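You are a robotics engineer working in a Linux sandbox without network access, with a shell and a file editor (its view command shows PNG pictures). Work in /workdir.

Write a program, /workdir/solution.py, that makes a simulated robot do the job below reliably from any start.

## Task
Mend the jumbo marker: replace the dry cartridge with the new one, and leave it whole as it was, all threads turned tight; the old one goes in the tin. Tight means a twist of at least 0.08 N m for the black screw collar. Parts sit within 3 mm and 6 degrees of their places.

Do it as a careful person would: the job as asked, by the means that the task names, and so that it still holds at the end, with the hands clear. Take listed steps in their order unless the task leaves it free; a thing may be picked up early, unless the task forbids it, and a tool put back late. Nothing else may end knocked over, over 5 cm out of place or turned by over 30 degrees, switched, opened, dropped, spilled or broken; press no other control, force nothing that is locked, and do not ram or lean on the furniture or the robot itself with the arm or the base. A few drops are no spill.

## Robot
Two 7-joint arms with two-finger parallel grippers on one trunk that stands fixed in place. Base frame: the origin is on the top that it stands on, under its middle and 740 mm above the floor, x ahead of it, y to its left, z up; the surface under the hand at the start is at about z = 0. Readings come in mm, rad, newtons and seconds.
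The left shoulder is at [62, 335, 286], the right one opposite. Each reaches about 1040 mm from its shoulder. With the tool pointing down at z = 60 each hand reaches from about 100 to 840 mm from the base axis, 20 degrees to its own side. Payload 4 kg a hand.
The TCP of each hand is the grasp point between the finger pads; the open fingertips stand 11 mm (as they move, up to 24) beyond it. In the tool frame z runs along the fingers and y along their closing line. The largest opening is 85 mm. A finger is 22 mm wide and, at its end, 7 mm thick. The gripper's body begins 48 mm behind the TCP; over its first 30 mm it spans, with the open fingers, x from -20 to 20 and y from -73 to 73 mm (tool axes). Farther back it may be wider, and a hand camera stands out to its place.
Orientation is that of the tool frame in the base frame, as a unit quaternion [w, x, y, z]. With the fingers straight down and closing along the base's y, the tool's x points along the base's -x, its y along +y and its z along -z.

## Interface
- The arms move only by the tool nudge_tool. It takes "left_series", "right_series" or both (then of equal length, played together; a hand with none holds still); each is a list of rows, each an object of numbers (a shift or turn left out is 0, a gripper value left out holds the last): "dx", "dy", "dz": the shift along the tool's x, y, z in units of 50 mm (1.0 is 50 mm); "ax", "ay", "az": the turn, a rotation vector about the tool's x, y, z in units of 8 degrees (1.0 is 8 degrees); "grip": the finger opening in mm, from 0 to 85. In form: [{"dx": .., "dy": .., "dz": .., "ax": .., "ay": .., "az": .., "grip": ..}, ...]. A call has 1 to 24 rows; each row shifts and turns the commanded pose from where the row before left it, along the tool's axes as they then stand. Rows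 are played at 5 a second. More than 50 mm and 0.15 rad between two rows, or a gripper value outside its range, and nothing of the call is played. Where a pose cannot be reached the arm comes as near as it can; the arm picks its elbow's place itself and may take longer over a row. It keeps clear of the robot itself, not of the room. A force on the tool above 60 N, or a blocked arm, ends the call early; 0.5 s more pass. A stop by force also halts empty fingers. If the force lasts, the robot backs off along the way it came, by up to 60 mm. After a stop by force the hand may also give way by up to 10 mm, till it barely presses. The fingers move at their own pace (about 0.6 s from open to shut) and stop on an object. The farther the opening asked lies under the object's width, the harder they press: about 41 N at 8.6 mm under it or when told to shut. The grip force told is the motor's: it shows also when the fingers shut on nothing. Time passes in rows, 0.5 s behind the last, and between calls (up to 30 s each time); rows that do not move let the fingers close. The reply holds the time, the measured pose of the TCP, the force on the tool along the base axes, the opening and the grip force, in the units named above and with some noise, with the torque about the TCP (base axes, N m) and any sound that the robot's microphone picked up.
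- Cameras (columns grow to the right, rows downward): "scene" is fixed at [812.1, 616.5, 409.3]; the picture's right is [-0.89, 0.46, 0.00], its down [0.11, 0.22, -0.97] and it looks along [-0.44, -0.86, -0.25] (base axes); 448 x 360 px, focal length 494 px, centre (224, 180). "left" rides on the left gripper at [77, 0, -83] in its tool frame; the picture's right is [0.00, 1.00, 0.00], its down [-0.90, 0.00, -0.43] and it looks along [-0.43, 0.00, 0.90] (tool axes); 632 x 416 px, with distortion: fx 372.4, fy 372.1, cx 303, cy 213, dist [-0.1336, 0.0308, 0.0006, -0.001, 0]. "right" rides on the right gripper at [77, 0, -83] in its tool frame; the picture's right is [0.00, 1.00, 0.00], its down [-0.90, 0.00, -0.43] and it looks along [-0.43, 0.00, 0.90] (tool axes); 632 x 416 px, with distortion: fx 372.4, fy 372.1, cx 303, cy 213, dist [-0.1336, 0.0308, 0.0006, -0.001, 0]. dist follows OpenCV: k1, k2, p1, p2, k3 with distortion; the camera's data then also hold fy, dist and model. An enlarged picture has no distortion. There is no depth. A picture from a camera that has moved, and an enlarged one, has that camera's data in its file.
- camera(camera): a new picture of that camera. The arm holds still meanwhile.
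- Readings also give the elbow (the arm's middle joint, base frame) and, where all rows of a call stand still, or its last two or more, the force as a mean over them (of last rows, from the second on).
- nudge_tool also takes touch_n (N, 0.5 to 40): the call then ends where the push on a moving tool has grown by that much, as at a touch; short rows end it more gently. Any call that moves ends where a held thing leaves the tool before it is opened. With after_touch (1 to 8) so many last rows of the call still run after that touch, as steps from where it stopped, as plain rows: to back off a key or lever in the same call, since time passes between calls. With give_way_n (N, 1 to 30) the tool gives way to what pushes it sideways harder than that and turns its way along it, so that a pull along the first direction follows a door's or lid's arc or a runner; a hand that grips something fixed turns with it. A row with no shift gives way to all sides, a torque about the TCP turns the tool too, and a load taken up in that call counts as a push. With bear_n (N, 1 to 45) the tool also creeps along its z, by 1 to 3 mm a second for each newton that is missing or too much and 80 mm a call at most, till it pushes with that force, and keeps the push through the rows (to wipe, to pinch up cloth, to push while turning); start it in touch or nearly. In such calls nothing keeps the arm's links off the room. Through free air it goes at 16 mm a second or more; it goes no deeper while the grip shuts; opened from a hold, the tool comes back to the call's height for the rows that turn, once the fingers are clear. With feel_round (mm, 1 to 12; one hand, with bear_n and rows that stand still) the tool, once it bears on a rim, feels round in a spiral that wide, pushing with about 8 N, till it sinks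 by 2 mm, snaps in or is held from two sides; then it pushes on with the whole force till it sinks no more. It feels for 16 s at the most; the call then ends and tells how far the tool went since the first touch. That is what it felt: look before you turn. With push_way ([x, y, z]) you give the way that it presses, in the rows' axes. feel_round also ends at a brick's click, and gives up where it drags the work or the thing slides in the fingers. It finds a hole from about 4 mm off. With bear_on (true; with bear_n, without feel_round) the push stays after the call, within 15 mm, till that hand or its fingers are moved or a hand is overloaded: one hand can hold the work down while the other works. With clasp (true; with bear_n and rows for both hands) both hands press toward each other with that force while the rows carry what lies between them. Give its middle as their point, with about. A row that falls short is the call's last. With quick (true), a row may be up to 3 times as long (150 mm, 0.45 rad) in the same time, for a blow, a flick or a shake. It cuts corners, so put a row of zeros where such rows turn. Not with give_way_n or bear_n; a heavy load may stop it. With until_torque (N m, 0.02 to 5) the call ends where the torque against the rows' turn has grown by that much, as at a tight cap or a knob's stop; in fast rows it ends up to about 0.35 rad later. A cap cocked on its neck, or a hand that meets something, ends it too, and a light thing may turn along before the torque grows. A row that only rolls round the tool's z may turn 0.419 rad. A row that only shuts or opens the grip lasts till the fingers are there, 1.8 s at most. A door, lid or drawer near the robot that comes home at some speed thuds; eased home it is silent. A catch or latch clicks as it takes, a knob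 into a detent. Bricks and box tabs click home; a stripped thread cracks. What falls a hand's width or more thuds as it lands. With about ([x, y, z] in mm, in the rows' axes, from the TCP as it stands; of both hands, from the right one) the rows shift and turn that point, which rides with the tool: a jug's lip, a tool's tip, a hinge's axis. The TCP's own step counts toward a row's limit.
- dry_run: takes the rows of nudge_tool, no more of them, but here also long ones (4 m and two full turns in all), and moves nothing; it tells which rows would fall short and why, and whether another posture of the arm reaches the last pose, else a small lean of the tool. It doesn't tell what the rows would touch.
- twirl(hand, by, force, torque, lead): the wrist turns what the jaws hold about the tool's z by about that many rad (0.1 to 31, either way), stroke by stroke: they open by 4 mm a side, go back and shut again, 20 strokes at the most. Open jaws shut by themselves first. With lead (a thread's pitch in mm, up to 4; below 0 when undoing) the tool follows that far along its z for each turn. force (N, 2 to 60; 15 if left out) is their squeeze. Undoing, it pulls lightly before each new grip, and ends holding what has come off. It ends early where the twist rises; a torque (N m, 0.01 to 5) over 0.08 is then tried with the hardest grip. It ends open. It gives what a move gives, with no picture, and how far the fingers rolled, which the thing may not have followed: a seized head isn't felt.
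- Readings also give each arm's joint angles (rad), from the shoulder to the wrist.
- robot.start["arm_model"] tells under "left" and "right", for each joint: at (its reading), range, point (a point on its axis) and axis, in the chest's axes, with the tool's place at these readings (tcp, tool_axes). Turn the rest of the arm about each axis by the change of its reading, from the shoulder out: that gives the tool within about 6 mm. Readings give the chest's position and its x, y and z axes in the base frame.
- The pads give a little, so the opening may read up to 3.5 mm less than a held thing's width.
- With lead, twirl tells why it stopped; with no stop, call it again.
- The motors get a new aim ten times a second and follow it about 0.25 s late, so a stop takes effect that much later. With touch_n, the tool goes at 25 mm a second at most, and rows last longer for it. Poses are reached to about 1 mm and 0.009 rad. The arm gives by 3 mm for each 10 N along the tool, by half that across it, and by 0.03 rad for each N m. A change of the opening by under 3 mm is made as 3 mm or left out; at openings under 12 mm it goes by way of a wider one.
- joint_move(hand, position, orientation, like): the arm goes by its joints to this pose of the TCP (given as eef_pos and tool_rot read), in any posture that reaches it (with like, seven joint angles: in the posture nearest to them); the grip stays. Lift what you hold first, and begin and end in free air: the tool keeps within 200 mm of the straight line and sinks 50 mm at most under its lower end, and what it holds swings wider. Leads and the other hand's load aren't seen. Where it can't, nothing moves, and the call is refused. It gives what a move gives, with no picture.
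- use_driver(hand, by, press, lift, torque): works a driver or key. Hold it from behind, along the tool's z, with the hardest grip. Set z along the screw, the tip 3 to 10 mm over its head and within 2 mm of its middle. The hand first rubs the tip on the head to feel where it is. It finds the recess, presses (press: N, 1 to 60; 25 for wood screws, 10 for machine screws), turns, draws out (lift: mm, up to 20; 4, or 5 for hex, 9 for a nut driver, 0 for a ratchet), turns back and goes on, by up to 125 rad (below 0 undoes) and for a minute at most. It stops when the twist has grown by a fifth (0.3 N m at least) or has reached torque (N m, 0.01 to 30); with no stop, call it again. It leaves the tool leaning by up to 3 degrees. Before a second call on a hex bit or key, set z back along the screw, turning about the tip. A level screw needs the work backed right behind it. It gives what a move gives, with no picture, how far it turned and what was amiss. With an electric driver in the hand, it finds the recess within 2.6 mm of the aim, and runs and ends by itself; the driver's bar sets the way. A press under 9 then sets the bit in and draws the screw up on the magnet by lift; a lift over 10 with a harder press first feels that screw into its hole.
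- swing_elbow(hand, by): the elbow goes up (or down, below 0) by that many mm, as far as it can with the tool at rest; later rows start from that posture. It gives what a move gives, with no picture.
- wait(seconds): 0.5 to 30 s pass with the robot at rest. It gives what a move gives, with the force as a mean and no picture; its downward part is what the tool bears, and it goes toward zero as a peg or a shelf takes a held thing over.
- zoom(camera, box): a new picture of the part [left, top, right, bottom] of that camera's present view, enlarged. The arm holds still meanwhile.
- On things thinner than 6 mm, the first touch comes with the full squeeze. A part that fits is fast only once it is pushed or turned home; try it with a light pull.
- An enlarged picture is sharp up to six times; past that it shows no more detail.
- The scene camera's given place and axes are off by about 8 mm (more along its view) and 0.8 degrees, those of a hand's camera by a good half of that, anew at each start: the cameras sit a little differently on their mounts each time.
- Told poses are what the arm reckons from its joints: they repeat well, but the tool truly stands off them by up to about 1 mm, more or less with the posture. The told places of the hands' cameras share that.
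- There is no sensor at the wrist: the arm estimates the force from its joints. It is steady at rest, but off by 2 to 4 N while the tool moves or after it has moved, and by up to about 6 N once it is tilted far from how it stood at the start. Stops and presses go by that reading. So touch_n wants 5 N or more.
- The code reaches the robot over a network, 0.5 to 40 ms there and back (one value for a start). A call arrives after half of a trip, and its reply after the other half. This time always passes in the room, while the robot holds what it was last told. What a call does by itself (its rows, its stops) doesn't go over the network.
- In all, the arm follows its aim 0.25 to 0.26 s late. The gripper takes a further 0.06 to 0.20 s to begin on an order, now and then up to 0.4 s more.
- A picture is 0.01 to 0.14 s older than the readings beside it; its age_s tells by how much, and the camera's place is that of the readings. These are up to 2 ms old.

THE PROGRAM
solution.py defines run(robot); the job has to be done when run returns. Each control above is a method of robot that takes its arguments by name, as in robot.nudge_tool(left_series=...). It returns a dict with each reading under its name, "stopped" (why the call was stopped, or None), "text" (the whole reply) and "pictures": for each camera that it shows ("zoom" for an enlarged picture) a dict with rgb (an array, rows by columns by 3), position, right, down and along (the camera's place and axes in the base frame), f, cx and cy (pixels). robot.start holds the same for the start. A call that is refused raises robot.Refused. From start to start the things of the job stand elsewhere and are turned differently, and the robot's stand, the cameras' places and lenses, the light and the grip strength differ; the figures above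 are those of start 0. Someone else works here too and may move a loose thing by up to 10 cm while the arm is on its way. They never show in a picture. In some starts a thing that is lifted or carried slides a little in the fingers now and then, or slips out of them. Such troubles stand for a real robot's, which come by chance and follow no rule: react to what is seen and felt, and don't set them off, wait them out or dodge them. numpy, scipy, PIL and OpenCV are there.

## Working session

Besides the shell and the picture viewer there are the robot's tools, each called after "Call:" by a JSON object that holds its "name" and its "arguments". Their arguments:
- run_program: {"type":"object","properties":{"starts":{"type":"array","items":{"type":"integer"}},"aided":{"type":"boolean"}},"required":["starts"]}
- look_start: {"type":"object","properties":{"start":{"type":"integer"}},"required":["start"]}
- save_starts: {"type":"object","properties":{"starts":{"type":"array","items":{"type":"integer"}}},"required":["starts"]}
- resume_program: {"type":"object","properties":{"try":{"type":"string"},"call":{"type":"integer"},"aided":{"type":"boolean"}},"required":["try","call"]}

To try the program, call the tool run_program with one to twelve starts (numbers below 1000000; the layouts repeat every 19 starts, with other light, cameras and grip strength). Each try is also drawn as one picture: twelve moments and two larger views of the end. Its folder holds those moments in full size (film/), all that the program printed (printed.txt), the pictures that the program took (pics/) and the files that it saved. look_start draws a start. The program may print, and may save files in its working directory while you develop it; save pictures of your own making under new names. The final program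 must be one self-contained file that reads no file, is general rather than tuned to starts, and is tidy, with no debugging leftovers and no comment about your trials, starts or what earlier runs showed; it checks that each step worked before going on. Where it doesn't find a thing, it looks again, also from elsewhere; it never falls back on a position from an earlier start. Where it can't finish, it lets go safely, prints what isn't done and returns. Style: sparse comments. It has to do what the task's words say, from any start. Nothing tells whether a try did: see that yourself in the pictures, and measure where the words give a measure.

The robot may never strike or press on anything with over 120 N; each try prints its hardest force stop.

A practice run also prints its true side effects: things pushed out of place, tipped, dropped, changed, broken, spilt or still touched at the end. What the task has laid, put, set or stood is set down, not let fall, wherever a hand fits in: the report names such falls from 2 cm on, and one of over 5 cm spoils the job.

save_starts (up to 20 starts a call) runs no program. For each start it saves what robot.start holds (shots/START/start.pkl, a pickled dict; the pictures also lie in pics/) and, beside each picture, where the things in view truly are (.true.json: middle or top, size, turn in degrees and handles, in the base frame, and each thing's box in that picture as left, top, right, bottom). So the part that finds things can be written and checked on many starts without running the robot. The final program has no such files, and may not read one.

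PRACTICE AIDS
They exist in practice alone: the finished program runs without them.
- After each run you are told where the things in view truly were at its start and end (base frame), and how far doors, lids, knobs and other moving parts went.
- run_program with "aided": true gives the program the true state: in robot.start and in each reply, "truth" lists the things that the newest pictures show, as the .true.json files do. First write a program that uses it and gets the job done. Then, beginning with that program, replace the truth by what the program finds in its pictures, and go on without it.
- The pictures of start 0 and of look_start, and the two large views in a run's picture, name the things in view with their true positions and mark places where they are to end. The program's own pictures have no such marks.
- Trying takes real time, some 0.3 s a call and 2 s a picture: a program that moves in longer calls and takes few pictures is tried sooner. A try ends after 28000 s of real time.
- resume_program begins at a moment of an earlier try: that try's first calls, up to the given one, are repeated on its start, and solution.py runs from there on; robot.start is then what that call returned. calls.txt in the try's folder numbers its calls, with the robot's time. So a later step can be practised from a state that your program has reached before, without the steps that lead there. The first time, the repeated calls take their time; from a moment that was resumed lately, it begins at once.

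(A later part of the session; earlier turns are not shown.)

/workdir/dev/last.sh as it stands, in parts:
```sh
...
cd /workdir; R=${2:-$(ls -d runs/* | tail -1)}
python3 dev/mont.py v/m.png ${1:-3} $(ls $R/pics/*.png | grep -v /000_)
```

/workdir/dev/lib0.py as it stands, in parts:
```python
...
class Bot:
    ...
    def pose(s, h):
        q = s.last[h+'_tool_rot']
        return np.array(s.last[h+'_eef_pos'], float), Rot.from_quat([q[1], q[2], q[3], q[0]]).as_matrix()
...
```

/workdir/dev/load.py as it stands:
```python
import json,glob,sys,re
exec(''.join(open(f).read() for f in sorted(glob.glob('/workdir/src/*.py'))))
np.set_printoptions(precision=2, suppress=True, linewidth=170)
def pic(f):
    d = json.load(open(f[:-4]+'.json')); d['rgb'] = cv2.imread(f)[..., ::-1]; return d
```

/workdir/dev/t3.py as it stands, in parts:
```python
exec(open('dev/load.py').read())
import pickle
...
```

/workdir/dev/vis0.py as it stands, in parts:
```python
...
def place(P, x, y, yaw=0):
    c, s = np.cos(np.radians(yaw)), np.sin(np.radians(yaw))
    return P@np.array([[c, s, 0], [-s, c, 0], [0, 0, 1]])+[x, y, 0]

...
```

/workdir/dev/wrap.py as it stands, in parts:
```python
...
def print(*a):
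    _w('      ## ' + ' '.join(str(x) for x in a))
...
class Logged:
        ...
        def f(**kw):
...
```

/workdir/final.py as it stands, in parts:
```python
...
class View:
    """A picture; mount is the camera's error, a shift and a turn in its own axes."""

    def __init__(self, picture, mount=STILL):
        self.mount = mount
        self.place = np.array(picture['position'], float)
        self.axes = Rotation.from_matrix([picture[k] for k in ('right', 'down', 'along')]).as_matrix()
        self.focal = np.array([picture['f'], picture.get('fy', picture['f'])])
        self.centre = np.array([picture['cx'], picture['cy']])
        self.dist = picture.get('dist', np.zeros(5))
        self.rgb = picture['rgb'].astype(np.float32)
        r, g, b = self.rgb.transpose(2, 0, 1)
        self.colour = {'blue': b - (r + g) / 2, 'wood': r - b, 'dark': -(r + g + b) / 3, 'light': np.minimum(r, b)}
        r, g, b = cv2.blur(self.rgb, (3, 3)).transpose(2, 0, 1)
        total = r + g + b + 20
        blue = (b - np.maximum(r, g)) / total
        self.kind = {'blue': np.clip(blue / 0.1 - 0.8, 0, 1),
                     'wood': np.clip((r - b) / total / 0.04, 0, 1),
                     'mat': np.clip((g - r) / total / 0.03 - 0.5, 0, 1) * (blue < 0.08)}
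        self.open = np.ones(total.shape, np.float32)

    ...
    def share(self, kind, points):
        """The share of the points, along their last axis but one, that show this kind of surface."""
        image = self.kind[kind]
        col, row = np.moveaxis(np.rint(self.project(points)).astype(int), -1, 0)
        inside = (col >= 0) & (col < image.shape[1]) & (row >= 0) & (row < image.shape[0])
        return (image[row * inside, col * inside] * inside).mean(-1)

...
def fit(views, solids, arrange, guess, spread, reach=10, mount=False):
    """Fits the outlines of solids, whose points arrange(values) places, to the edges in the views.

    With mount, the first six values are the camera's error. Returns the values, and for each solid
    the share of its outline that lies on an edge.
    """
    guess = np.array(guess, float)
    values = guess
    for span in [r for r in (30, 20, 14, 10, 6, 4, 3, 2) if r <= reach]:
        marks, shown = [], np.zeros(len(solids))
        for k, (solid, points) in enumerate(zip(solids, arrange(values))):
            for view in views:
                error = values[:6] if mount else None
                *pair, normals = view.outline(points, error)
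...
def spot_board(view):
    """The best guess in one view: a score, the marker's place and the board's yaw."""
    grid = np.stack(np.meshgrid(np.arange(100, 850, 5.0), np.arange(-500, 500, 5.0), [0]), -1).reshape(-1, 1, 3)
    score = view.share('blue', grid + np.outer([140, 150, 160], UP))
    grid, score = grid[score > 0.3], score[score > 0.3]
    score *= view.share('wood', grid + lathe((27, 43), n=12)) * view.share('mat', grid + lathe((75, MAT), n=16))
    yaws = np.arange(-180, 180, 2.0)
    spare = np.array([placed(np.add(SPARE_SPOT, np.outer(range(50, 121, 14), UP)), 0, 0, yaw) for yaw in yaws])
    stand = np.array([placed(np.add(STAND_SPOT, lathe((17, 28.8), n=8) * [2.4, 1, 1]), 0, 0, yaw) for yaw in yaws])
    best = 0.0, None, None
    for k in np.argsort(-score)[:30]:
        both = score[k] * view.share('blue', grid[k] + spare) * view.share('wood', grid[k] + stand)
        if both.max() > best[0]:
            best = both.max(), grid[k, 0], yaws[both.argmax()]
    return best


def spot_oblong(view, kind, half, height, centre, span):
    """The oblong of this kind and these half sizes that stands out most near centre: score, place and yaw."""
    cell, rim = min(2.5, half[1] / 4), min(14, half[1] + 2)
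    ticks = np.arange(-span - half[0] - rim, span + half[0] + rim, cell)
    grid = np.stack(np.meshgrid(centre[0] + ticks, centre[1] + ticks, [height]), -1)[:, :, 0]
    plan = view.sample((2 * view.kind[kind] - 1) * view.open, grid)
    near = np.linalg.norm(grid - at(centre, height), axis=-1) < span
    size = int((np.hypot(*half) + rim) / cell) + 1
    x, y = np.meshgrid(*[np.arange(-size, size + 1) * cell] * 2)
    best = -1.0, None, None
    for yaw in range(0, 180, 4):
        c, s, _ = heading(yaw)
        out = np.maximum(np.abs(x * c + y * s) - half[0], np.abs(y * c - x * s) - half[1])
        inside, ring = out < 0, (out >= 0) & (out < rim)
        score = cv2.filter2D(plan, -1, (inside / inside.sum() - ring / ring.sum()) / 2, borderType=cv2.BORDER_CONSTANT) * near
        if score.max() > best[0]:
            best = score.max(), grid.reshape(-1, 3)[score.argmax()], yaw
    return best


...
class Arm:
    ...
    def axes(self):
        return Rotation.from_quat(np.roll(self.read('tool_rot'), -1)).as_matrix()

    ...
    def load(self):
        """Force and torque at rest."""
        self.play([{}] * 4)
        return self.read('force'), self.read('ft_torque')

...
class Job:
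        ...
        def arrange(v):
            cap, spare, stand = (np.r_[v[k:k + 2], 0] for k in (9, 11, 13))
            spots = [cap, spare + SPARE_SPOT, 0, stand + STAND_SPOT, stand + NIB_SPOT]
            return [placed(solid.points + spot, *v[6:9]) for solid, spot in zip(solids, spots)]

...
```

```bash
cd /workdir && cat dev/slides.py; grep -h -A1 -B1 "left the tool" runs/021_start22/log.txt | cut -c1-400; python3 - <<'E'
import pickle
s=pickle.load(open('shots/0/start.pkl','rb'))
for h in ('left','right'):
    print([j['range'] for j in s['arm_model'][h]['joints']] if 'joints' in s['arm_model'][h] else s['arm_model'][h])
E
grep -h "## " runs/021_start2/log.txt | cut -c1-200
```

```text
import re,sys,glob,numpy as np
for f in sys.argv[1:]:
    T={}; prev={}; out=[]
    for l in open(f+'/log.txt'):
        ch={k:np.array(eval(v),float) for k,v in re.findall(r'([A-Z]+)(\([-0-9,]+\))',l.split('{')[-1])} if '{' in l else {}
        T.update(ch)
        m=re.match(r'(\d+) (nud|twi|joi) (\w) t\d+ (\[[^]]*\]) az(\S+) ln(\S+) F(\[[^]]*\]) Tz\S+ w(\S+) g(\S+)',l)
        if not m: continue
        n,h,p,az,ln,F,w,g=int(m[1]),m[3],np.array(eval(m[4])),float(m[5]),float(m[6]),eval(m[7]),float(m[8]),float(m[9])
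        if 'heard' in l and not re.search('heard: (pop|snap)',l) or 'left the' in l or 'slip' in l: out.append(f'{n}: '+l.split('>>')[1][:150].strip())
        a,t=np.radians(az),np.radians(ln); u=np.array([np.cos(a),np.sin(a),0]); z=u*np.sin(t)-[0,0,np.cos(t)]; x=-u*np.cos(t)-[0,0,np.sin(t)]; R=np.c_[x,np.cross(z,x),z]
        if g<8 or w<5: prev.pop(h,None); continue
        cur={k:np.r_[(v[:3]-p)@R,v[4]] for k,v in ch.items() if np.linalg.norm(v[:3]-p)<75 and k in ('CAP','COL','NIB','NEW','DRY')}
        for k,v in cur.items():
            o=prev.get(h,{}).get(k)
            if o is not None and np.linalg.norm(p-o[1])>8 and np.linalg.norm(v[:3]-o[0][:3])<0.6*np.linalg.norm(p-o[1]) and (np.abs(v-o[0])[:3].max()>1.8 or (abs(v[3]-o[0][3])>1.5 and h=='l')): out.append(f'{n}{h} {k} {np.round(o[0],0)}->{np.round(v,0)} F{F[2]}')
            prev.setdefault(h,{})[k]=(v,p)
    print(f,*out,sep='\n   ')
98 nud l t159 [429.7,1.2,205.4] az14.9 ln0.2 F[0.4,-0.2,0.8] Tz-0.1 w11.5 g18 oz81.3 oT-0.05    {NIB(431,1,187,89,1)}
99 nud l t162 [457.6,100.3,205.0] az-248.4 ln-0.1 F[1.0,-1.0,3.0] Tz0.08 w9.1 g0 oz81.3 oT-0.06  >> heard: thud | stopped in row 13 (left hand): the held thing left the tool; the commanded pose is now the measured one   {NIB(463,66,15,-159,89)}
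Traceback (most recent call last):
{'at': [0.45309, 0.01065, -0.06789, 1.59366, 0.00052, 1.53711, 2.62114], 'range': [[-3.05433, 3.05433], [-2.19911, 2.19911], [-3.05433, 3.05433], [0.03491, 2.53073], [-3.05433, 3.05433], [-2.04204, 2.04204], [-3.05433, 3.05433]], 'point': [[60.0, 330.0, -128.3], [62.4, 334.8, 0.0], [67.2, 339.6, 210.4], [66.0, 333.1, 420.8], [243.5, 223.9, 413.8], [335.3, 171.0, 410.2], [335.2, 170.8, 242.8]], 'axis': [[0.0, 0.0, -1.0], [0.4377, 0.8991, 0.0], [0.0096, -0.0047, 0.9999], [0.4977, 0.8674, -0.0007], [0.8669, -0.4974, -0.0335], [0.4977, 0.8673, -0.0002], [0.0001, -0.0003, -1.0]], 'slides': [False, False, False, False, False, False, False], 'tcp': [335.2, 170.8, 100.7], 'tool_axes': [[-1.0, 0.0006, -0.0001], [0.0006, 1.0, -0.0003], [0.0001, -0.0003, -1.0]]}
{'at': [-0.21293, 0.19879, -0.69831, 1.42384, 0.12741, 1.56364, 2.66547], 'range': [[-3.05433, 3.05433], [-2.19911, 2.19911], [-3.05433, 3.05433], [0.03491, 2.53073], [-3.05433, 3.05433], [-2.04204, 2.04204], [-3.05433, 3.05433]], 'point': [[60.0, -330.0, -128.3], [58.9, -335.3, 0.0], [98.1, -350.3, 206.3], [135.9, -353.4, 413.3], [318.2, -252.2, 412.9], [412.2, -203.5, 412.2], [412.3, -203.3, 244.8]], 'axis': [[0.0, 0.0, 1.0], [0.2113, 0.9774, 0.0], [-0.1931, 0.0417, -0.9803], [-0.4542, 0.8818, 0.127], [-0.8886, -0.4586, 0.0061], [-0.4586, 0.8887, 0.0], [-0.001, -0.0005, 1.0]], 'slides': [False, False, False, False, False, False, False], 'tcp': [412.5, -203.2, 102.7], 'tool_axes': [[-1.0, -0.0002, -0.001], [-0.0002, 1.0, 0.0005], [0.001, 0.0005, -1.0]]}
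      ## survey [ -3.2   -6.27   7.56   0.04  -0.17  -0.04 479.69  -0.03   0.26  -0.17   0.17  -0.17  -0.22  -0.23  -0.09] [1.   1.   0.74 0.85 0.95]
      ## survey [ -3.03  -6.2    7.67   0.05  -0.21  -0.07 479.71  -0.06   0.28  -0.21   0.28  -0.11  -0.38  -0.14  -0.19] [1.   0.99 0.67 0.84 0.94]
      ## survey [ -2.58  -6.49   7.58   0.03  -0.39   0.28 479.26  -0.22  -0.09  -0.23   0.32  -0.03  -0.38  -0.12  -0.24] [0.99 0.99 0.69 0.87 0.92]
      ## survey [ -2.69  -6.99   6.6   -0.06  -0.41   0.36 479.14  -0.67  -0.2   -0.06   0.14  -0.05   0.35  -0.05   0.46] [0.99 0.99 0.68 0.86 0.88]
      ## survey [ -2.73  -7.05   6.9   -0.06  -0.41   0.33 479.27  -0.47  -0.17  -0.05   0.12  -0.18   0.19  -0.1    0.28] [0.96 0.99 0.69 0.85 0.89]
      ## right [ 1.86  0.1   3.92 -0.41  0.49  0.14] [1.   1.   0.77 0.88]
      ## right [ 1.93  0.12  3.56 -0.39  0.47  0.1 ] [1.   1.   0.74 0.78]
      ## right [ 2.53  0.18  3.14 -0.38  0.38  0.09] [0.87 0.81 0.65 0.72]
      ## tin 0.57673955 [ 509.66 -209.56   36.  ] 92
      ## tin 0.55181587 [ 508.16 -211.06   36.  ] 88
```

```bash
cd /workdir && mkdir -p old && cp -r src old/src_v1 && cat > src/a_head.py <<'E'
"""Replaces the dry cartridge of a jumbo marker.

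The right hand steadies the barrel in its block while the left takes the marker apart and
builds it up again; the right lays the dry cartridge in the tin. Lengths in mm, angles in degrees.
"""
from collections import namedtuple
from dataclasses import dataclass

import cv2
import numpy as np
from scipy.spatial.transform import Rotation

UP = np.array([0.0, 0.0, 1.0])


class Trouble(Exception):
    """The job cannot go on."""


class Lost(Exception):
    """A part is not where it should be; the argument is where it last was."""


# ---------------------------------------------------------------- geometry

Pose = namedtuple('Pose', 'middle axis')


def heading(az):
    return np.array([np.cos(np.radians(az)), np.sin(np.radians(az)), 0.0])


def azimuth(v):
    return np.degrees(np.arctan2(v[1], v[0]))


def wrap(angle):
    return (angle + 180) % 360 - 180


def at(p, z):
    return np.array([p[0], p[1], z], float)


def unit(v):
    return v / np.linalg.norm(v)


def turned(degrees):
    return Rotation.from_rotvec(np.radians(degrees)).as_matrix()


def frame(az, lean=0.0):
    """Tool axes with the fingers down and the camera behind them; lean tips them toward az."""
    u, s, c = heading(az), np.sin(np.radians(lean)), np.cos(np.radians(lean))
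    x, z = -u * c - UP * s, u * s - UP * c
    return np.column_stack([x, np.cross(z, x), z])


def placed(points, x, y, yaw=0.0):
    return np.asarray(points, float) @ np.array([heading(yaw), heading(yaw + 90), UP]) + [x, y, 0]


def posed(points, pose):
    side = unit(np.cross(pose.axis, np.eye(3)[np.abs(pose.axis).argmin()]))
    return points @ np.array([side, np.cross(pose.axis, side), pose.axis]) + pose.middle


def lattice(*ticks):
    return np.stack(np.meshgrid(*ticks), -1).reshape(-1, 3).astype(float)


def lathe(*profile, n=48):
    a = np.arange(n) * 2 * np.pi / n
    return np.vstack([np.c_[r * np.cos(a), r * np.sin(a), np.full(n, z)] for r, z in profile])


def slab(a, b, low, high, r=2.2):
    corners = lattice((r - a, a - r), (r - b, b - r), (low + r, high - r))
    ways = np.array([unit(w) for w in lattice(*[(-1, 0, 1)] * 3) if w.any()])
    return (corners[:, None] + r * ways).reshape(-1, 3)


# ---------------------------------------------------------------- the things

# A convex shape, the colour that sets it off, and the own z above which its outline shows.
# A flat one shows only from the side on which its points run anticlockwise.
Solid = namedtuple('Solid', 'points colour low', defaults=(-np.inf,))


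@dataclass(eq=False)
class Part:
    name: str
    solids: list
    kind: str
    length: float
    radius: float
    seat: float     # height of its middle in the whole marker
    rest: float     # how far above the seat it stops when only laid on
    rim: float      # height at which it meets the rest of the marker
    grasp: float    # height of the TCP above its middle
    shut: float = 0.0

    def points(self, pose):
        return posed(np.vstack([solid.points for solid in self.solids]), pose)


def cartridge(name, kind):
    solids = [Solid(lathe((9, -56), (10, -54), (10, 55.5), (9.5, 56)), kind), Solid(lathe((4.5, 56)), 'dark')]
    return Part(name, solids, kind, length=112, radius=10, seat=74, rest=30, rim=113, grasp=48)


CAP = Part('cap', [Solid(lathe((15.2, -18), (15.2, 16), (13.2, 18)), 'blue'), Solid(lathe((13, -18))[::-1], 'dark')],
           'blue', length=36, radius=15.2, seat=150, rest=3, rim=147, grasp=10)
COLLAR = Part('collar', [Solid(lathe((16.3, -20.5), (16.3, 9.5), (15.3, 10.5)), 'dark'),
                         Solid(lathe((12, 10.5), (12, 19.5), (11, 20.5)), 'dark')],
              'dark', length=41, radius=16.3, seat=121.5, rest=6, rim=147, grasp=5.5)
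NIB = Part('nib', [Solid(lathe((6, -8), (6, 10), (5, 14), (3.2, 17.3), (1.5, 18)), 'blue'),
                   Solid(lathe((4, -18), (4, -8)), 'blue')],
           'blue', length=36, radius=6, seat=138, rest=0, rim=130, grasp=19, shut=10)
DRY, NEW = cartridge('dry cartridge', 'light'), cartridge('new cartridge', 'blue')

# Heights, and spots in the board's frame, whose origin is under the marker.
MAT, TIN_FLOOR, STAND_TOP, TIN_RIM, BLOCK_TOP = 9.0, 13.0, 28.8, 37.0, 43.0
SPARE_SPOT, STAND_SPOT, NIB_SPOT, TIN_SPOT = (-6, 170, 69), (20, 170, 0), (46, 170, 0), (30, -210, 0)
TIN_HALF = 80, 55
BLOCK = Solid(slab(35.1, 35.1, MAT, BLOCK_TOP), 'wood', 20)
STAND = Solid(slab(50.1, 22.2, MAT, STAND_TOP), 'wood', 15)
NIB_HOLE = Solid(lathe((5, STAND_TOP)), 'dark')
E
cat > src/b_vision.py <<'E'


# ---------------------------------------------------------------- vision

class View:
    """A picture; mount is the camera's error, a shift and a turn in its own axes."""

    def __init__(self, picture, mount=np.zeros(6)):
        self.mount = mount
        self.place = np.array(picture['position'], float)
        self.axes = Rotation.from_matrix([picture[k] for k in ('right', 'down', 'along')]).as_matrix()
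        self.focal = np.array([picture['f'], picture.get('fy', picture['f'])])
        self.centre = np.array([picture['cx'], picture['cy']])
        self.dist = picture.get('dist', np.zeros(5))
        self.rgb = picture['rgb'].astype(np.float32)
        r, g, b = self.rgb.transpose(2, 0, 1)
        self.colour = {'blue': b - (r + g) / 2, 'wood': r - b, 'dark': -(r + g + b) / 3, 'light': np.minimum(r, b)}
        r, g, b = cv2.blur(self.rgb, (3, 3)).transpose(2, 0, 1)
        total = r + g + b + 20
        blue = (b - np.maximum(r, g)) / total
        self.kind = {'blue': np.clip(blue / 0.1 - 0.8, 0, 1),
                     'wood': np.clip((r - b) / total / 0.04, 0, 1),
                     'mat': np.clip((g - r) / total / 0.03 - 0.5, 0, 1) * (blue < 0.08)}
        self.open = np.ones(total.shape, np.float32)

    def project(self, points, mount=None):
        mount = self.mount if mount is None else mount
        d = ((points - self.place) @ self.axes.T - mount[:3]) @ turned(mount[3:])
        depth = np.maximum(d[..., 2], 1.0)
        x, y = d[..., 0] / depth, d[..., 1] / depth
        k1, k2, p1, p2 = self.dist[:4]
        r2 = np.minimum(x * x + y * y, 2)
        k = 1 + k1 * r2 + k2 * r2 * r2
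        bent = [x * k + 2 * p1 * x * y + p2 * (r2 + 2 * x * x), y * k + p1 * (r2 + 2 * y * y) + 2 * p2 * x * y]
        return np.stack(bent, -1) * self.focal + self.centre

    def hide(self, points):
        cv2.fillConvexPoly(self.open, cv2.convexHull(np.rint(self.project(points)).astype(np.int32)), 0)

    def sample(self, image, points):
        pixels = self.project(points).astype(np.float32)
        return cv2.remap(image, pixels[..., 0], pixels[..., 1], cv2.INTER_LINEAR)

    def share(self, kind, points):
        """The share of the points, along their last axis but one, that show this kind of surface."""
        image = self.kind[kind]
        col, row = np.moveaxis(np.rint(self.project(points)).astype(int), -1, 0)
        inside = (col >= 0) & (col < image.shape[1]) & (row >= 0) & (row < image.shape[0])
        return (image[row * inside, col * inside] * inside).mean(-1)

    def learn_mat(self, points):
        """Tells colourless things by their tint against that of the mat, on which the points lie."""
        logs = np.log(cv2.GaussianBlur(self.rgb, (0, 0), 1.5) + 8)
        shown = self.sample(self.open * self.kind['mat'], points[None])[0] > 0.5
        tint = np.median(self.sample(logs, points[None, shown])[0] if shown.sum() > 10 else logs.reshape(-1, 3), axis=0)
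        r, g, b = (logs - tint).transpose(2, 0, 1)
        grey = ((r + b - 2 * g > 0.07) & (np.abs(r - b) < 0.25)).astype(np.float32)
        self.kind.update(grey=grey, dark=grey * (g < -0.1), light=grey * (g > 0))

    def outline(self, points, mount):
        """Samples of the outline: the weights that make them of the points, their pixels and their outward normals."""
        pixels = self.project(points, mount)
        first = cv2.convexHull(pixels.astype(np.float32), returnPoints=False)[:, 0]
        second = np.roll(first, -1)
        sides = pixels[second] - pixels[first]
        lengths = np.linalg.norm(sides, axis=1) + 1e-9
        ends = np.r_[0, np.cumsum(lengths)]
        way = np.arange(0, ends[-1], max(3, ends[-1] / 300))
        k = np.searchsorted(ends, way, 'right') - 1
        part = ((way - ends[k]) / lengths[k])[:, None]
        weights = np.eye(len(points))[first[k]] * (1 - part) + np.eye(len(points))[second[k]] * part
        return weights, self.project(weights @ points, mount), sides[k, ::-1] * [1, -1] / lengths[k, None]

    def edges(self, colour, pixels, normals, reach):
        """How far out along each normal the colour falls most steeply, whether it does, and whether that is in view."""
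        t = np.arange(-reach - 2, reach + 2.01, 0.5)
        col, row = np.moveaxis(pixels[:, None] + t[:, None] * normals[:, None], -1, 0).astype(np.float32)
        line = cv2.remap(self.colour[colour], col, row, cv2.INTER_LINEAR, borderMode=cv2.BORDER_REPLICATE)
        seen = cv2.remap(self.open, col, row, cv2.INTER_NEAREST)[:, len(t) // 2 - 3:len(t) // 2 + 4].all(1)
        fall = sum(line[:, 4 - k:len(t) - 4 - k] - line[:, 4 + k:len(t) - 4 + k] for k in (1, 2, 3, 4)) / 4
        k, n = fall[:, 1:-1].argmax(1) + 1, np.arange(len(pixels))
        a, b, c = fall[n, k - 1], fall[n, k], fall[n, k + 1]
        return t[k + 4] + 0.25 * (a - c) / np.minimum(a - 2 * b + c, -1e-6), (b > 7) & (b >= a) & (b >= c), seen

    def marks(self, solids, shapes, span, mount):
        """For each solid: how much of its outline is in view, and the samples of it that have an edge within span mm."""
        outlines = [self.outline(points, mount) for points in shapes]
        for solid, points, (weights, pixels, normals) in zip(solids, shapes, outlines):
            scale = min(max(self.focal[0] / np.linalg.norm(points.mean(0) - self.place), 1.5), 6)
            offset, found, seen = self.edges(solid.colour, pixels, normals, round(span * scale))
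            seen &= weights @ solid.points[:, 2] >= solid.low
            if np.ptp(solid.points[:, 2]) == 0:
                seen &= unit(np.cross(points[1] - points[0], points[2] - points[1])) @ unit(self.place - points[0]) > 0.3
            for other, (_, rim, outward) in zip(solids, outlines):
                if other is not solid and other.colour == solid.colour:
                    seen &= ((pixels[:, None] - rim) * outward).sum(-1).max(1) > 0
            found &= seen
            yield seen.sum(), weights[found], (pixels + offset[:, None] * normals)[found], normals[found] / scale


def fit(views, solids, arrange, guess, spread, reach, mount=False):
    """Fits the outlines of solids, whose points arrange(values) places, to the edges in the views.

    With mount, the first six values are the camera's error. Returns the values, and for each solid
    how much of its outline lies on an edge and how much of it is in view.
    """
    guess, spread = np.array(guess, float), np.array(spread, float)
    values = guess

    def misses(v):
        shapes = arrange(v)
        return [[((view.project(weights @ points, v[:6] if mount else None) - edge) * normals).sum(1)
                 for points, (_, weights, edge, normals) in zip(shapes, found)] for view, found in zip(views, marks)]

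    def flat(v):
        return np.concatenate([miss for of_view in misses(v) for miss in of_view])

    for span in [s for s in (20, 14, 9, 6, 4, 2.5, 1.5) if s <= reach]:
        marks = [list(view.marks(solids, arrange(values), span, values[:6] if mount else None)) for view in views]
        miss, sigma = flat(values), max(0.4, span / 4)
        slope = np.column_stack([(flat(values + step) - miss) * 100 for step in np.diag(spread / 100)])
        before, step = (values - guess) / spread, np.zeros(len(values))
        for _ in range(6):
            weight = 0.25 / (sigma ** 2 + (miss + slope @ step) ** 2)
            step = -np.linalg.solve(slope.T * weight @ slope + np.eye(len(values)), slope.T * weight @ miss + before)
        values = values + step * spread
    hits = np.sum([[(np.abs(miss) < 0.6).sum() for miss in of_view] for of_view in misses(values)], axis=0)
    return values, hits, np.sum([[mark[0] for mark in found] for found in marks], axis=0)


def locate(views, part, guesses, spread, reach=4, floor=-np.inf):
    """The pose near one of the guesses that best explains the views, and the share of the outline that it explains.

    spread tells how far the part may be shifted and turned; what of it stands below floor is hidden.
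    """
    best = guesses[0], 0.0
    for guess in guesses:
        solids = [solid._replace(low=floor - guess.middle[2]) for solid in part.solids]
        bodies = [posed(solid.points, guess) - guess.middle for solid in solids]
        values, hits, shown = fit(views, solids, lambda v: [body @ turned(v[3:]).T + guess.middle + v[:3] for body in bodies],
                                  np.zeros(6), spread, reach)
        match = hits.sum() / max(shown.sum(), 20)
        if match > best[1]:
            best = Pose(guess.middle + values[:3], turned(values[3:]) @ guess.axis), match
    return best


def spot_board(view):
    """The best guess in one view: a score, the marker's place and the board's yaw."""
    grid = lattice(np.arange(100, 850, 5), np.arange(-500, 500, 5), 0)[:, None]
    score = view.share('blue', grid + np.outer([140, 150, 160], UP))
    grid, score = grid[score > 0.3], score[score > 0.3]
    score *= view.share('wood', grid + lathe((27, BLOCK_TOP), n=12)) * view.share('mat', grid + lathe((75, MAT), n=16))
    yaws = np.arange(-180, 180, 2.0)
    spare = np.array([placed(SPARE_SPOT + np.outer(range(-19, 52, 14), UP), 0, 0, yaw) for yaw in yaws])
    stand = np.array([placed(STAND_SPOT + lathe((17, STAND_TOP), n=8) * [2.4, 1, 1], 0, 0, yaw) for yaw in yaws])
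    best = 0.0, None, None
    for k in np.argsort(-score)[:30]:
        both = score[k] * view.share('blue', grid[k] + spare) * view.share('wood', grid[k] + stand)
        if both.max() > best[0]:
            best = both.max(), grid[k, 0], yaws[both.argmax()]
    return best


def spot_oblong(view, kind, half, height, centre, span):
    """The oblong of this kind and these half sizes that stands out most near centre: score, place and yaw."""
    cell, rim = min(2.5, half[1] / 4), min(14, half[1] + 2)
    ticks = np.arange(-span - half[0] - rim, span + half[0] + rim, cell)
    grid = (lattice(ticks, ticks, 0) + at(centre, height)).reshape(len(ticks), -1, 3)
    plan = view.sample((2 * view.kind[kind] - 1) * view.open, grid)
    near = np.linalg.norm(grid - at(centre, height), axis=-1) < span
    size = int((np.hypot(*half) + rim) / cell) + 1
    x, y = np.meshgrid(*[np.arange(-size, size + 1) * cell] * 2)
    best = -1.0, None, None
    for yaw in range(0, 180, 4):
        c, s, _ = heading(yaw)
        out = np.maximum(np.abs(x * c + y * s) - half[0], np.abs(y * c - x * s) - half[1])
        inside, ring = out < 0, (out >= 0) & (out < rim)
        score = cv2.filter2D(plan, -1, (inside / inside.sum() - ring / ring.sum()) / 2, borderType=cv2.BORDER_CONSTANT) * near
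        if score.max() > best[0]:
            best = score.max(), grid.reshape(-1, 3)[score.argmax()], yaw
    return best
E
cat shots/0/pics/000_scene.true.json | python3 -c "
import json,sys
for t in json.load(sys.stdin): print({k:v for k,v in t.items() if k!='box'})" | cut -c1-260
```

```text
Traceback (most recent call last):
  File "<string>", line 3, in <module>
    for t in json.load(sys.stdin): print({k:v for k,v in t.items() if k!='box'})
                                                         ^^^^^^^
AttributeError: 'str' object has no attribute 'items'
```

```bash
cd /workdir && python3 -c "
import json
d=json.load(open('shots/0/pics/000_scene.true.json'))
for t in (d if isinstance(d,list) else list(d.values())[-1]): print({k:v for k,v in t.items() if k!='box'})" | cut -c1-260
cat > src/c_motion.py <<'E'


# ---------------------------------------------------------------- motion

Grasp = namedtuple('Grasp', 'place az lean opening')

# Behind the fingers, in tool axes: wrist, the box under it, camera.
WRIST = [((-38, 38), (-45, 45), (-240, -78)), ((-54, -31), (-17, 17), (-123, -85)), ((35, 98), (-25, 25), (-170, -87))]


def fingertip(width):
    return 24 - 13 * (width / 85) ** 2


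def fingers(width):
    """The fingers and their linkage as boxes in tool axes."""
    return [((-x, x), (side * width / 2, side * (width / 2 + y)), z) for side in (-1, 1)
            for x, y, z in ((11, 8, (-20, fingertip(width))), (15, 20, (-32, -12)), (20, 34, (-78, -28)))]


def hand_points(width):
    return np.vstack([lattice(*[np.linspace(a, b, int(abs(b - a) / 7) + 2) for a, b in box]) for box in fingers(width) + WRIST])


def finger_depth(width, lean):
    """How far the fingers reach below the TCP."""
    return fingertip(width) * np.cos(np.radians(lean)) + 11 * abs(np.sin(np.radians(lean)))


def wrist_az(az):
    """The same heading within the wrist's range."""
    return (az + 25) % 360 - 25


class Link:
    """The robot and its newest readings."""

    def __init__(self, robot):
        self.robot, self.state = robot, robot.start

    def call(self, tool, **arguments):
        reply = getattr(self.robot, tool)(**arguments)
        self.state = {**self.state, **reply}
        return reply


class Arm:
    """One hand and its camera. Its orientation is kept as the az and lean of frame()."""

    def __init__(self, link, hand):
        self.link, self.hand, self.az = link, hand, 0.0
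        self.mount = np.zeros(6)
        self.part = self.in_hand = self.held_width = None
        self.sync()

    def read(self, name):
        return np.array(self.link.state[f'{self.hand}_{name}'], float)

    @property
    def position(self):
        return self.read('eef_pos')

    @property
    def axes(self):
        return Rotation.from_quat(np.roll(self.read('tool_rot'), -1)).as_matrix()

    @property
    def width(self):
        return float(self.read('width'))

    @property
    def load(self):
        """The pose of the held part."""
        return Pose(self.position + self.axes @ self.in_hand.middle, self.axes @ self.in_hand.axis)

    def hold(self, part, pose):
        self.part, self.held_width = part, self.width
        self.in_hand = Pose((pose.middle - self.position) @ self.axes, pose.axis @ self.axes)

    def sync(self):
        self.goal, self.aim = self.position, self.axes
        self.az += wrap(azimuth(self.aim[:, 1]) - 90 - self.az)
        self.lean = np.degrees(np.arctan2(self.aim[:, 2] @ heading(self.az), -self.aim[2, 2]))

    def cover(self, view):
        """Hides this hand's fingers in a view."""
        for box in fingers(self.width):
            view.hide(self.position + lattice(*box) @ self.axes.T)
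        return view

    def look(self):
        return View(self.link.call('camera', camera=self.hand)['pictures'][self.hand], self.mount)

    def close_up(self, point):
        whole = self.look()
        half = np.array(whole.open.shape[::-1]) // 5
        middle = np.clip(whole.project(point).astype(int), half, 4 * half)
        reply = self.link.call('zoom', camera=self.hand, box=np.r_[middle - half, middle + half].tolist())
        return self.cover(View(reply['pictures']['zoom'], self.mount))

    def play(self, rows, **options):
        """Plays rows, and tells whether a stop ended them."""
        reply = self.link.call('nudge_tool', **{f'{self.hand}_series': rows}, **options)
        if self.part and ('left the tool' in reply['text'] or self.width < self.held_width - 1.8):
            self.part = None
            self.sync()
            raise Lost(self.position)
        return bool(reply['stopped'])

    def grip(self, opening):
        self.part = None
        self.play([{'grip': float(opening)}])

    def rows(self, by, az, lean, count):
        """Rows for a straight move."""
        start, change = np.array([self.az, self.lean]), np.array([az - self.az, lean - self.lean])
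        shares = np.linspace(0, 1, count + 1)
        aims = [self.aim] + [frame(*start + share * change) for share in shares[1:]]
        steps = np.diff(np.round(np.outer(shares, by), 1), axis=0)
        twists = [np.degrees(Rotation.from_matrix(a.T @ b).as_rotvec()) for a, b in zip(aims, aims[1:])]
        return [dict(zip(('dx', 'dy', 'dz', 'ax', 'ay', 'az'), np.r_[step @ aim / 50, twist / 8].tolist()))
                for step, aim, twist in zip(steps, aims, twists)]

    def reaches(self, place, az, lean):
        rows = self.rows(place - self.goal, az, lean, 16)
        return 'short' not in self.link.robot.dry_run(**{f'{self.hand}_series': rows})['text']

    def shift(self, by, az=None, lean=None, step=40.0, grip=None, **options):
        """Moves the commanded pose in a straight line. Tells whether a stop ended the move."""
        az, lean = self.az if az is None else az, self.lean if lean is None else lean
        turn = np.hypot(az - self.az, lean - self.lean)
        rows = self.rows(by, az, lean, int(np.ceil(max(1, np.linalg.norm(by) / step, turn / 8))))
        if grip is not None:
            rows[0]['grip'] = float(grip)
        if not any(self.play(rows[first:first + 24], **options) for first in range(0, len(rows), 24)):
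            self.goal, self.aim, self.az, self.lean = self.goal + np.round(by, 1), frame(az, lean), az, lean
            return False
        if 'touch_n' in options and not turn:
            self.goal = self.goal + by * ((self.position - self.goal) @ by) / (by @ by)
        else:
            self.az += np.clip(az - self.az, -170, 170)
            self.sync()
        return True

    def go(self, place, az=None, lean=None, within=2.0, **options):
        """Goes through free air to a pose, and trims what error is left."""
        az, lean = self.az if az is None else az, self.lean if lean is None else lean
        stopped = self.shift(place - self.goal, az, lean, **options)
        for _ in range(0 if stopped else 3):
            error = place - self.position
            if np.abs(error).max() > 3 or np.degrees(Rotation.from_matrix(self.aim.T @ self.axes).magnitude()) > 1.5:
                self.sync()
                self.shift(error, az, lean, step=15)
            elif np.abs(error * [1, 1, 0.5]).max() > within:
                self.shift(error / 2)
        if np.linalg.norm(place - self.position) > 3:
            raise Trouble(f'the {self.hand} hand did not get to {np.round(place).tolist()}')

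    def rise(self, height, **options):
        if self.position[2] < height - 2:
            self.shift(UP * (height - self.goal[2]), **options)

    def lower(self, height, force=6.0, step=3.0):
        """Feels its way straight down. Tells whether it touched something."""
        way = height - self.goal[2]
        return self.shift(UP * way, step=max(step, abs(way) / 23.9), touch_n=force)

    def swing(self, place, az, lean, like):
        """Goes to a pose by the joints, in the posture nearest to like."""
        turn = np.roll(Rotation.from_matrix(frame(az, lean)).as_quat(), 1)
        self.link.call('joint_move', hand=self.hand, position=place.tolist(), orientation=turn.tolist(), like=like)
        self.az = az
        self.sync()
E
cat > dev/t_sight.py <<'E'
exec(open('dev/load.py').read().replace("sorted(glob.glob('/workdir/src/*.py'))", "sorted(glob.glob('/workdir/src/[abc]*.py'))"))
import time
def runinfo(run):
    fs = sorted(glob.glob(run + '/pics/*.png'))[3:]; out = []; st = {}; mounts = {}; T = {}
    for l in open(run + '/log.txt'):
        if '{' in l: T = {**T, **{k: np.array(eval(v), float) for k, v in re.findall(r'([A-Z]+)(\([-0-9,]+\))', l.split('{')[-1])}}
        m = re.match(r'(\d+) (nud|twi|joi) (\w) t\d+ .* w(\S+) g', l)
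        if m: st[m[3]] = float(m[4])
        m = re.match(r'\s+## (survey|right) \[([^]]*)\]', l)
        if m: mounts['l' if m[1] == 'survey' else 'r'] = np.array(m[2].split(), float)
        m = re.match(r'(\d+) cam (\w)', l)
        if m: out.append(dict(f=fs[len(out)], hand=m[2], w=dict(st), T=T))
    return out, mounts
def tool(v):
    R = np.column_stack([-0.9026 * v.axes[1] - 0.4305 * v.axes[2], v.axes[0], -0.4305 * v.axes[1] + 0.9026 * v.axes[2]])
    return v.place - R @ [77, 0, -83], R
def cover(view, v, w):
    p, R = tool(v)
    for box in fingers(w): view.hide(p + lattice(*box) @ R.T)
def draw(view, part, pose, floor=-1e9):
    im = np.ascontiguousarray(view.rgb[..., ::-1].astype(np.uint8)); im = cv2.resize(im, None, fx=2, fy=2, interpolation=cv2.INTER_CUBIC)
    for s in part.solids:
        w, px, n = view.outline(posed(s.points, pose), None)
        for p in px[(w @ posed(s.points, pose))[:, 2] > floor]: cv2.circle(im, tuple(np.rint((p + .25) * 2).astype(int)), 1, (0, 0, 255), -1)
    return im[:, 350:870]
E
cat > dev/t_s1.py <<'E'
exec(open('dev/t_sight.py').read())
# picture indices (after the 3 start pictures) of left/right pairs
SIGHT = [(9, CAP, 'CAP'), (15, COLLAR, 'COL'), (21, NIB, 'NIB'), (27, DRY, 'DRY'), (29, DRY, 'DRY'), (45, NEW, 'NEW'), (50, NIB, 'NIB'), (55, COLLAR, 'COL'), (62, CAP, 'CAP'), (64, CAP, 'CAP')]
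ims = []
for run in sys.argv[1:]:
    P, M = runinfo(run); L = M['l']; axis = placed(np.r_[L[9:11], 0], *L[6:9]); print(run, axis)
    for k, part, key in SIGHT:
        if k + 1 >= len(P): break
        a, b = P[k], P[k + 1]; va, vb = View(pic(a['f']), L[:6]), View(pic(b['f']), M['r'])
        cover(va, va, a['w']['l']); cover(vb, vb, b['w']['r']); cover(vb, va, a['w']['l'])
        floor = {NIB: 131, DRY: 114, NEW: 114}.get(part, -1e9); t = time.time()
        g = [Pose(at(axis, part.seat + z), UP) for z in range(0, part.rest + 10, 5)]
        pose, m = locate([va, vb], part, g, [1, 1, 3, .3, .3, .3], 4, floor)
        other = [round(locate([va, vb], q, [Pose(at(axis, q.seat + z), UP) for z in range(0, q.rest + 10, 5)], [1, 1, 3, .3, .3, .3], 4, {NIB: 131, DRY: 114, NEW: 114}.get(q, -1e9))[1], 2) for q in (CAP, COLLAR, NIB, DRY, NEW)]
        print(' ', a['f'][-12:], key, pose.middle - at(axis, part.seat), round(m, 2), 'true', b['T'].get(key, np.zeros(3))[:3] - at(axis, part.seat), 'others', other, round(time.time() - t, 1))
        ims += [draw(vb, part, pose, floor)]
cv2.imwrite('v/m.png', cv2.resize(np.hstack([i[:700] for i in ims[:4]]), None, fx=.9, fy=.9))
E
python3 - <<'E'
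import glob
fs=sorted(glob.glob('/workdir/runs/021_start2/pics/*.png'))[3:]
print([(i,f.split('/')[-1][:-4]) for i,f in enumerate(fs)])
E
```

```text
{'name': 'cartridge', 'centre': [424.0, 170.0, 69.0], 'size': [20.0, 20.0, 112.0], 'yaw': 90.0, 'tilt': 0, 'foot_top_z': [13.0, 125.0]}
{'name': 'black screw collar', 'centre': [430.0, 0.0, 122.0], 'size': [33.0, 33.0, 41.0], 'yaw': 90.0, 'tilt': 0, 'foot_top_z': [101.0, 142.0]}
{'name': 'jumbo marker cap', 'centre': [430.0, 0.0, 150.0], 'size': [31.0, 31.0, 36.0], 'yaw': 90.0, 'tilt': 0, 'foot_top_z': [132.0, 168.0]}
{'name': 'tin', 'top': [460.0, -210.0, 13.0], 'size': [154.0, 104.0], 'yaw': 90.0}
{'name': 'tin', 'centre': [460.0, -210.0, 23.0], 'size': [160.0, 110.0, 28.0], 'yaw': 90.0, 'tilt': 0, 'foot_top_z': [9.0, 37.0]}
{'name': 'jumbo marker barrel', 'centre': [430.0, 0.0, 63.0], 'size': [30.0, 30.0, 100.0], 'yaw': 90.0, 'tilt': 0, 'foot_top_z': [13.0, 113.0]}
{'name': 'jumbo marker leaflet', 'centre': [184.0, -44.0, 133.0], 'size': [420.0, 193.0, 265.0], 'yaw': 92.0, 'tilt': 0, 'foot_top_z': [0.0, 265.0]}
{'name': 'refill work board', 'centre': [460.0, 0.0, 22.0], 'size': [640.0, 310.0, 43.0], 'yaw': 90.0, 'tilt': 0, 'foot_top_z': [0.0, 43.0]}
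[(0, '002_left'), (1, '005_right'), (2, '007_right'), (3, '009_left'), (4, '012_left'), (5, '014_left'), (6, '016_left'), (7, '019_left'), (8, '021_right'), (9, '030_left'), (10, '031_right'), (11, '041_left'), (12, '042_right'), (13, '048_left'), (14, '052_left'), (15, '056_left'), (16, '057_right'), (17, '096_left'), (18, '097_right'), (19, '102_left'), (20, '107_left'), (21, '110_left'), (22, '111_right'), (23, '120_left'), (24, '121_right'), (25, '130_left'), (26, '134_left'), (27, '138_left'), (28, '139_right'), (29, '149_left'), (30, '150_right'), (31, '157_left'), (32, '158_right'), (33, '162_right'), (34, '167_right'), (35, '170_right'), (36, '172_right'), (37, '175_right'), (38, '179_right'), (39, '181_right'), (40, '191_left'), (41, '192_right'), (42, '195_left'), (43, '207_left'), (44, '208_right'), (45, '218_left'), (46, '219_right'), (47, '223_left'), (48, '234_left'), (49, '235_right'), (50, '239_left'), (51, '240_right'), (52, '243_left'), (53, '255_left'), (54, '256_right'), (55, '290_left'), (56, '291_right'), (57, '295_left'), (58, '310_left'), (59, '311_right'), (60, '313_left'), (61, '314_right'), (62, '320_left'), (63, '321_right'), (64, '327_left'), (65, '328_right'), (66, '332_left'), (67, '333_right')]
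```

```bash
cd /workdir && python3 dev/t_s1.py runs/021_start2 runs/021_start17 runs/021_start30 2>&1 | tail -40
```

```text
runs/021_start2 [479.22  -0.35   0.  ]
  030_left.png CAP [-0.83 -0.9  -0.04] 0.88 true [-0.22 -0.65  0.  ] others [np.float64(0.88), np.float64(0.39), np.float64(0.02), np.float64(0.13), np.float64(0.05)] 0.4
  056_left.png COL [-0.89 -0.05 -0.04] 0.55 true [-0.22  0.35  0.5 ] others [np.float64(0.22), np.float64(0.55), np.float64(0.75), np.float64(0.21), np.float64(0.11)] 0.4
  110_left.png NIB [-0.43  0.11  0.4 ] 1.0 true [0.78 0.35 0.  ] others [np.float64(0.23), np.float64(0.19), np.float64(1.0), np.float64(0.47), np.float64(0.23)] 0.4
  138_left.png DRY [-0.61 -0.29  0.  ] 0.79 true [-0.22  0.35  0.  ] others [np.float64(0.22), np.float64(0.22), np.float64(0.05), np.float64(0.79), np.float64(0.31)] 0.4
  149_left.png DRY [-0.76  0.11 32.83] 0.73 true [-0.22  0.35 33.  ] others [np.float64(0.25), np.float64(0.25), np.float64(0.01), np.float64(0.73), np.float64(0.34)] 0.4
  218_left.png NEW [ 0.04 -1.   -0.01] 0.79 true [ 0.78 -0.65  0.  ] others [np.float64(0.14), np.float64(0.15), np.float64(0.08), np.float64(0.35), np.float64(0.79)] 0.4
  239_left.png NIB [-0.15 -0.56  0.42] 0.9 true [ 0.78 -0.65  0.  ] others [np.float64(0.14), np.float64(0.12), np.float64(0.9), np.float64(0.26), np.float64(0.45)] 0.4
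  290_left.png COL [-0.06 -1.06  0.02] 0.62 true [ 0.78 -0.65  0.5 ] others [np.float64(0.15), np.float64(0.62), np.float64(0.74), np.float64(0.19), np.float64(0.12)] 0.4
  320_left.png CAP [ 0.14 -1.61  1.44] 1.0 true [ 0.78 -1.65  2.  ] others [np.float64(1.0), np.float64(0.44), 0.0, np.float64(0.12), np.float64(0.04)] 0.4
  327_left.png CAP [ 0.39 -2.29  0.33] 0.99 true [ 1.78 -1.65  0.  ] others [np.float64(0.99), np.float64(0.43), 0.0, np.float64(0.12), np.float64(0.04)] 0.4
runs/021_start17 [374.37  48.82   0.  ]
  028_left.png CAP [-0.51  0.    0.3 ] 0.85 true [-0.37  0.18  0.  ] others [np.float64(0.85), np.float64(0.44), np.float64(0.02), np.float64(0.04), np.float64(0.08)] 0.4
  053_left.png COL [-0.87  0.83  0.29] 0.59 true [-0.37  1.18  0.5 ] others [np.float64(0.15), np.float64(0.59), np.float64(0.73), np.float64(0.26), np.float64(0.09)] 0.4
  106_left.png NIB [-0.73  0.11  0.3 ] 0.94 true [-0.37  1.18  0.  ] others [np.float64(0.12), np.float64(0.25), np.float64(0.94), np.float64(0.48), np.float64(0.34)] 0.3
  126_left.png DRY [-0.48 -0.31  0.54] 0.72 true [-0.37  1.18  0.  ] others [np.float64(0.15), np.float64(0.24), np.float64(0.03), np.float64(0.72), np.float64(0.51)] 0.4
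  133_left.png DRY [-0.27  0.33 31.12] 0.68 true [ 0.63  1.18 32.  ] others [np.float64(0.14), np.float64(0.23), np.float64(0.07), np.float64(0.68), np.float64(0.36)] 0.4
  203_left.png NEW [ 0.57 -0.62  0.3 ] 0.84 true [0.63 0.18 0.  ] others [np.float64(0.16), np.float64(0.23), np.float64(0.04), np.float64(0.51), np.float64(0.84)] 0.4
  228_left.png NIB [-0.45 -0.22  0.02] 0.79 true [-0.37  0.18  0.  ] others [np.float64(0.16), np.float64(0.22), np.float64(0.79), np.float64(0.27), np.float64(0.42)] 0.3
  282_left.png COL [-0.53 -0.42  0.14] 0.61 true [0.63 0.18 0.5 ] others [np.float64(0.14), np.float64(0.61), np.float64(0.74), np.float64(0.27), np.float64(0.14)] 0.4
  312_left.png CAP [-0.5  -0.66  0.08] 0.87 true [0.63 0.18 0.  ] others [np.float64(0.87), np.float64(0.48), np.float64(0.01), np.float64(0.06), np.float64(0.07)] 0.3
  319_left.png CAP [ 0.43 -1.68  0.08] 0.87 true [ 1.63 -0.82  0.  ] others [np.float64(0.87), np.float64(0.5), np.float64(0.01), np.float64(0.06), np.float64(0.07)] 0.3
runs/021_start30 [429.51  50.26   0.  ]
  030_left.png CAP [-0.99 -0.36  0.48] 1.0 true [-0.51 -0.26  0.  ] others [np.float64(1.0), np.float64(0.5), np.float64(0.01), np.float64(0.07), np.float64(0.04)] 0.3
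  049_left.png COL [-0.29 -0.79 -0.07] 0.63 true [ 0.49 -1.26  0.5 ] others [np.float64(0.15), np.float64(0.63), np.float64(0.62), np.float64(0.14), np.float64(0.16)] 0.4
  102_left.png NIB [ 0.29 -0.81  0.47] 0.74 true [ 0.49 -0.26  0.  ] others [np.float64(0.13), np.float64(0.17), np.float64(0.74), np.float64(0.48), np.float64(0.32)] 0.3
  127_left.png DRY [-0.04 -0.54  0.18] 0.79 true [ 0.49 -1.26  0.  ] others [np.float64(0.1), np.float64(0.18), np.float64(0.15), np.float64(0.79), np.float64(0.49)] 0.4
  133_left.png DRY [-0.68 -0.07 29.56] 0.84 true [-0.51 -1.26 30.  ] others [np.float64(0.12), np.float64(0.2), 0.0, np.float64(0.84), np.float64(0.58)] 0.4
  203_left.png NEW [ 0.07 -0.86  0.26] 0.84 true [ 0.49 -1.26  0.  ] others [np.float64(0.13), np.float64(0.16), np.float64(0.14), np.float64(0.25), np.float64(0.84)] 0.4
  222_left.png NIB [ 0.4  -0.5   0.44] 0.89 true [ 0.49 -0.26  0.  ] others [np.float64(0.14), np.float64(0.15), np.float64(0.89), np.float64(0.19), np.float64(0.52)] 0.3
  274_left.png COL [ 0.06 -1.03  0.23] 0.59 true [ 0.49 -2.26  0.5 ] others [np.float64(0.14), np.float64(0.59), np.float64(0.74), np.float64(0.19), np.float64(0.14)] 0.4
  304_left.png CAP [-0.12 -1.37  0.05] 1.0 true [ 0.49 -1.26  0.  ] others [np.float64(1.0), np.float64(0.41), 0.0, np.float64(0.06), np.float64(0.04)] 0.4
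  311_left.png CAP [ 0.45 -1.78  0.5 ] 0.99 true [ 0.49 -2.26  0.  ] others [np.float64(0.99), np.float64(0.39), np.float64(0.01), np.float64(0.1), np.float64(0.04)] 0.4
```

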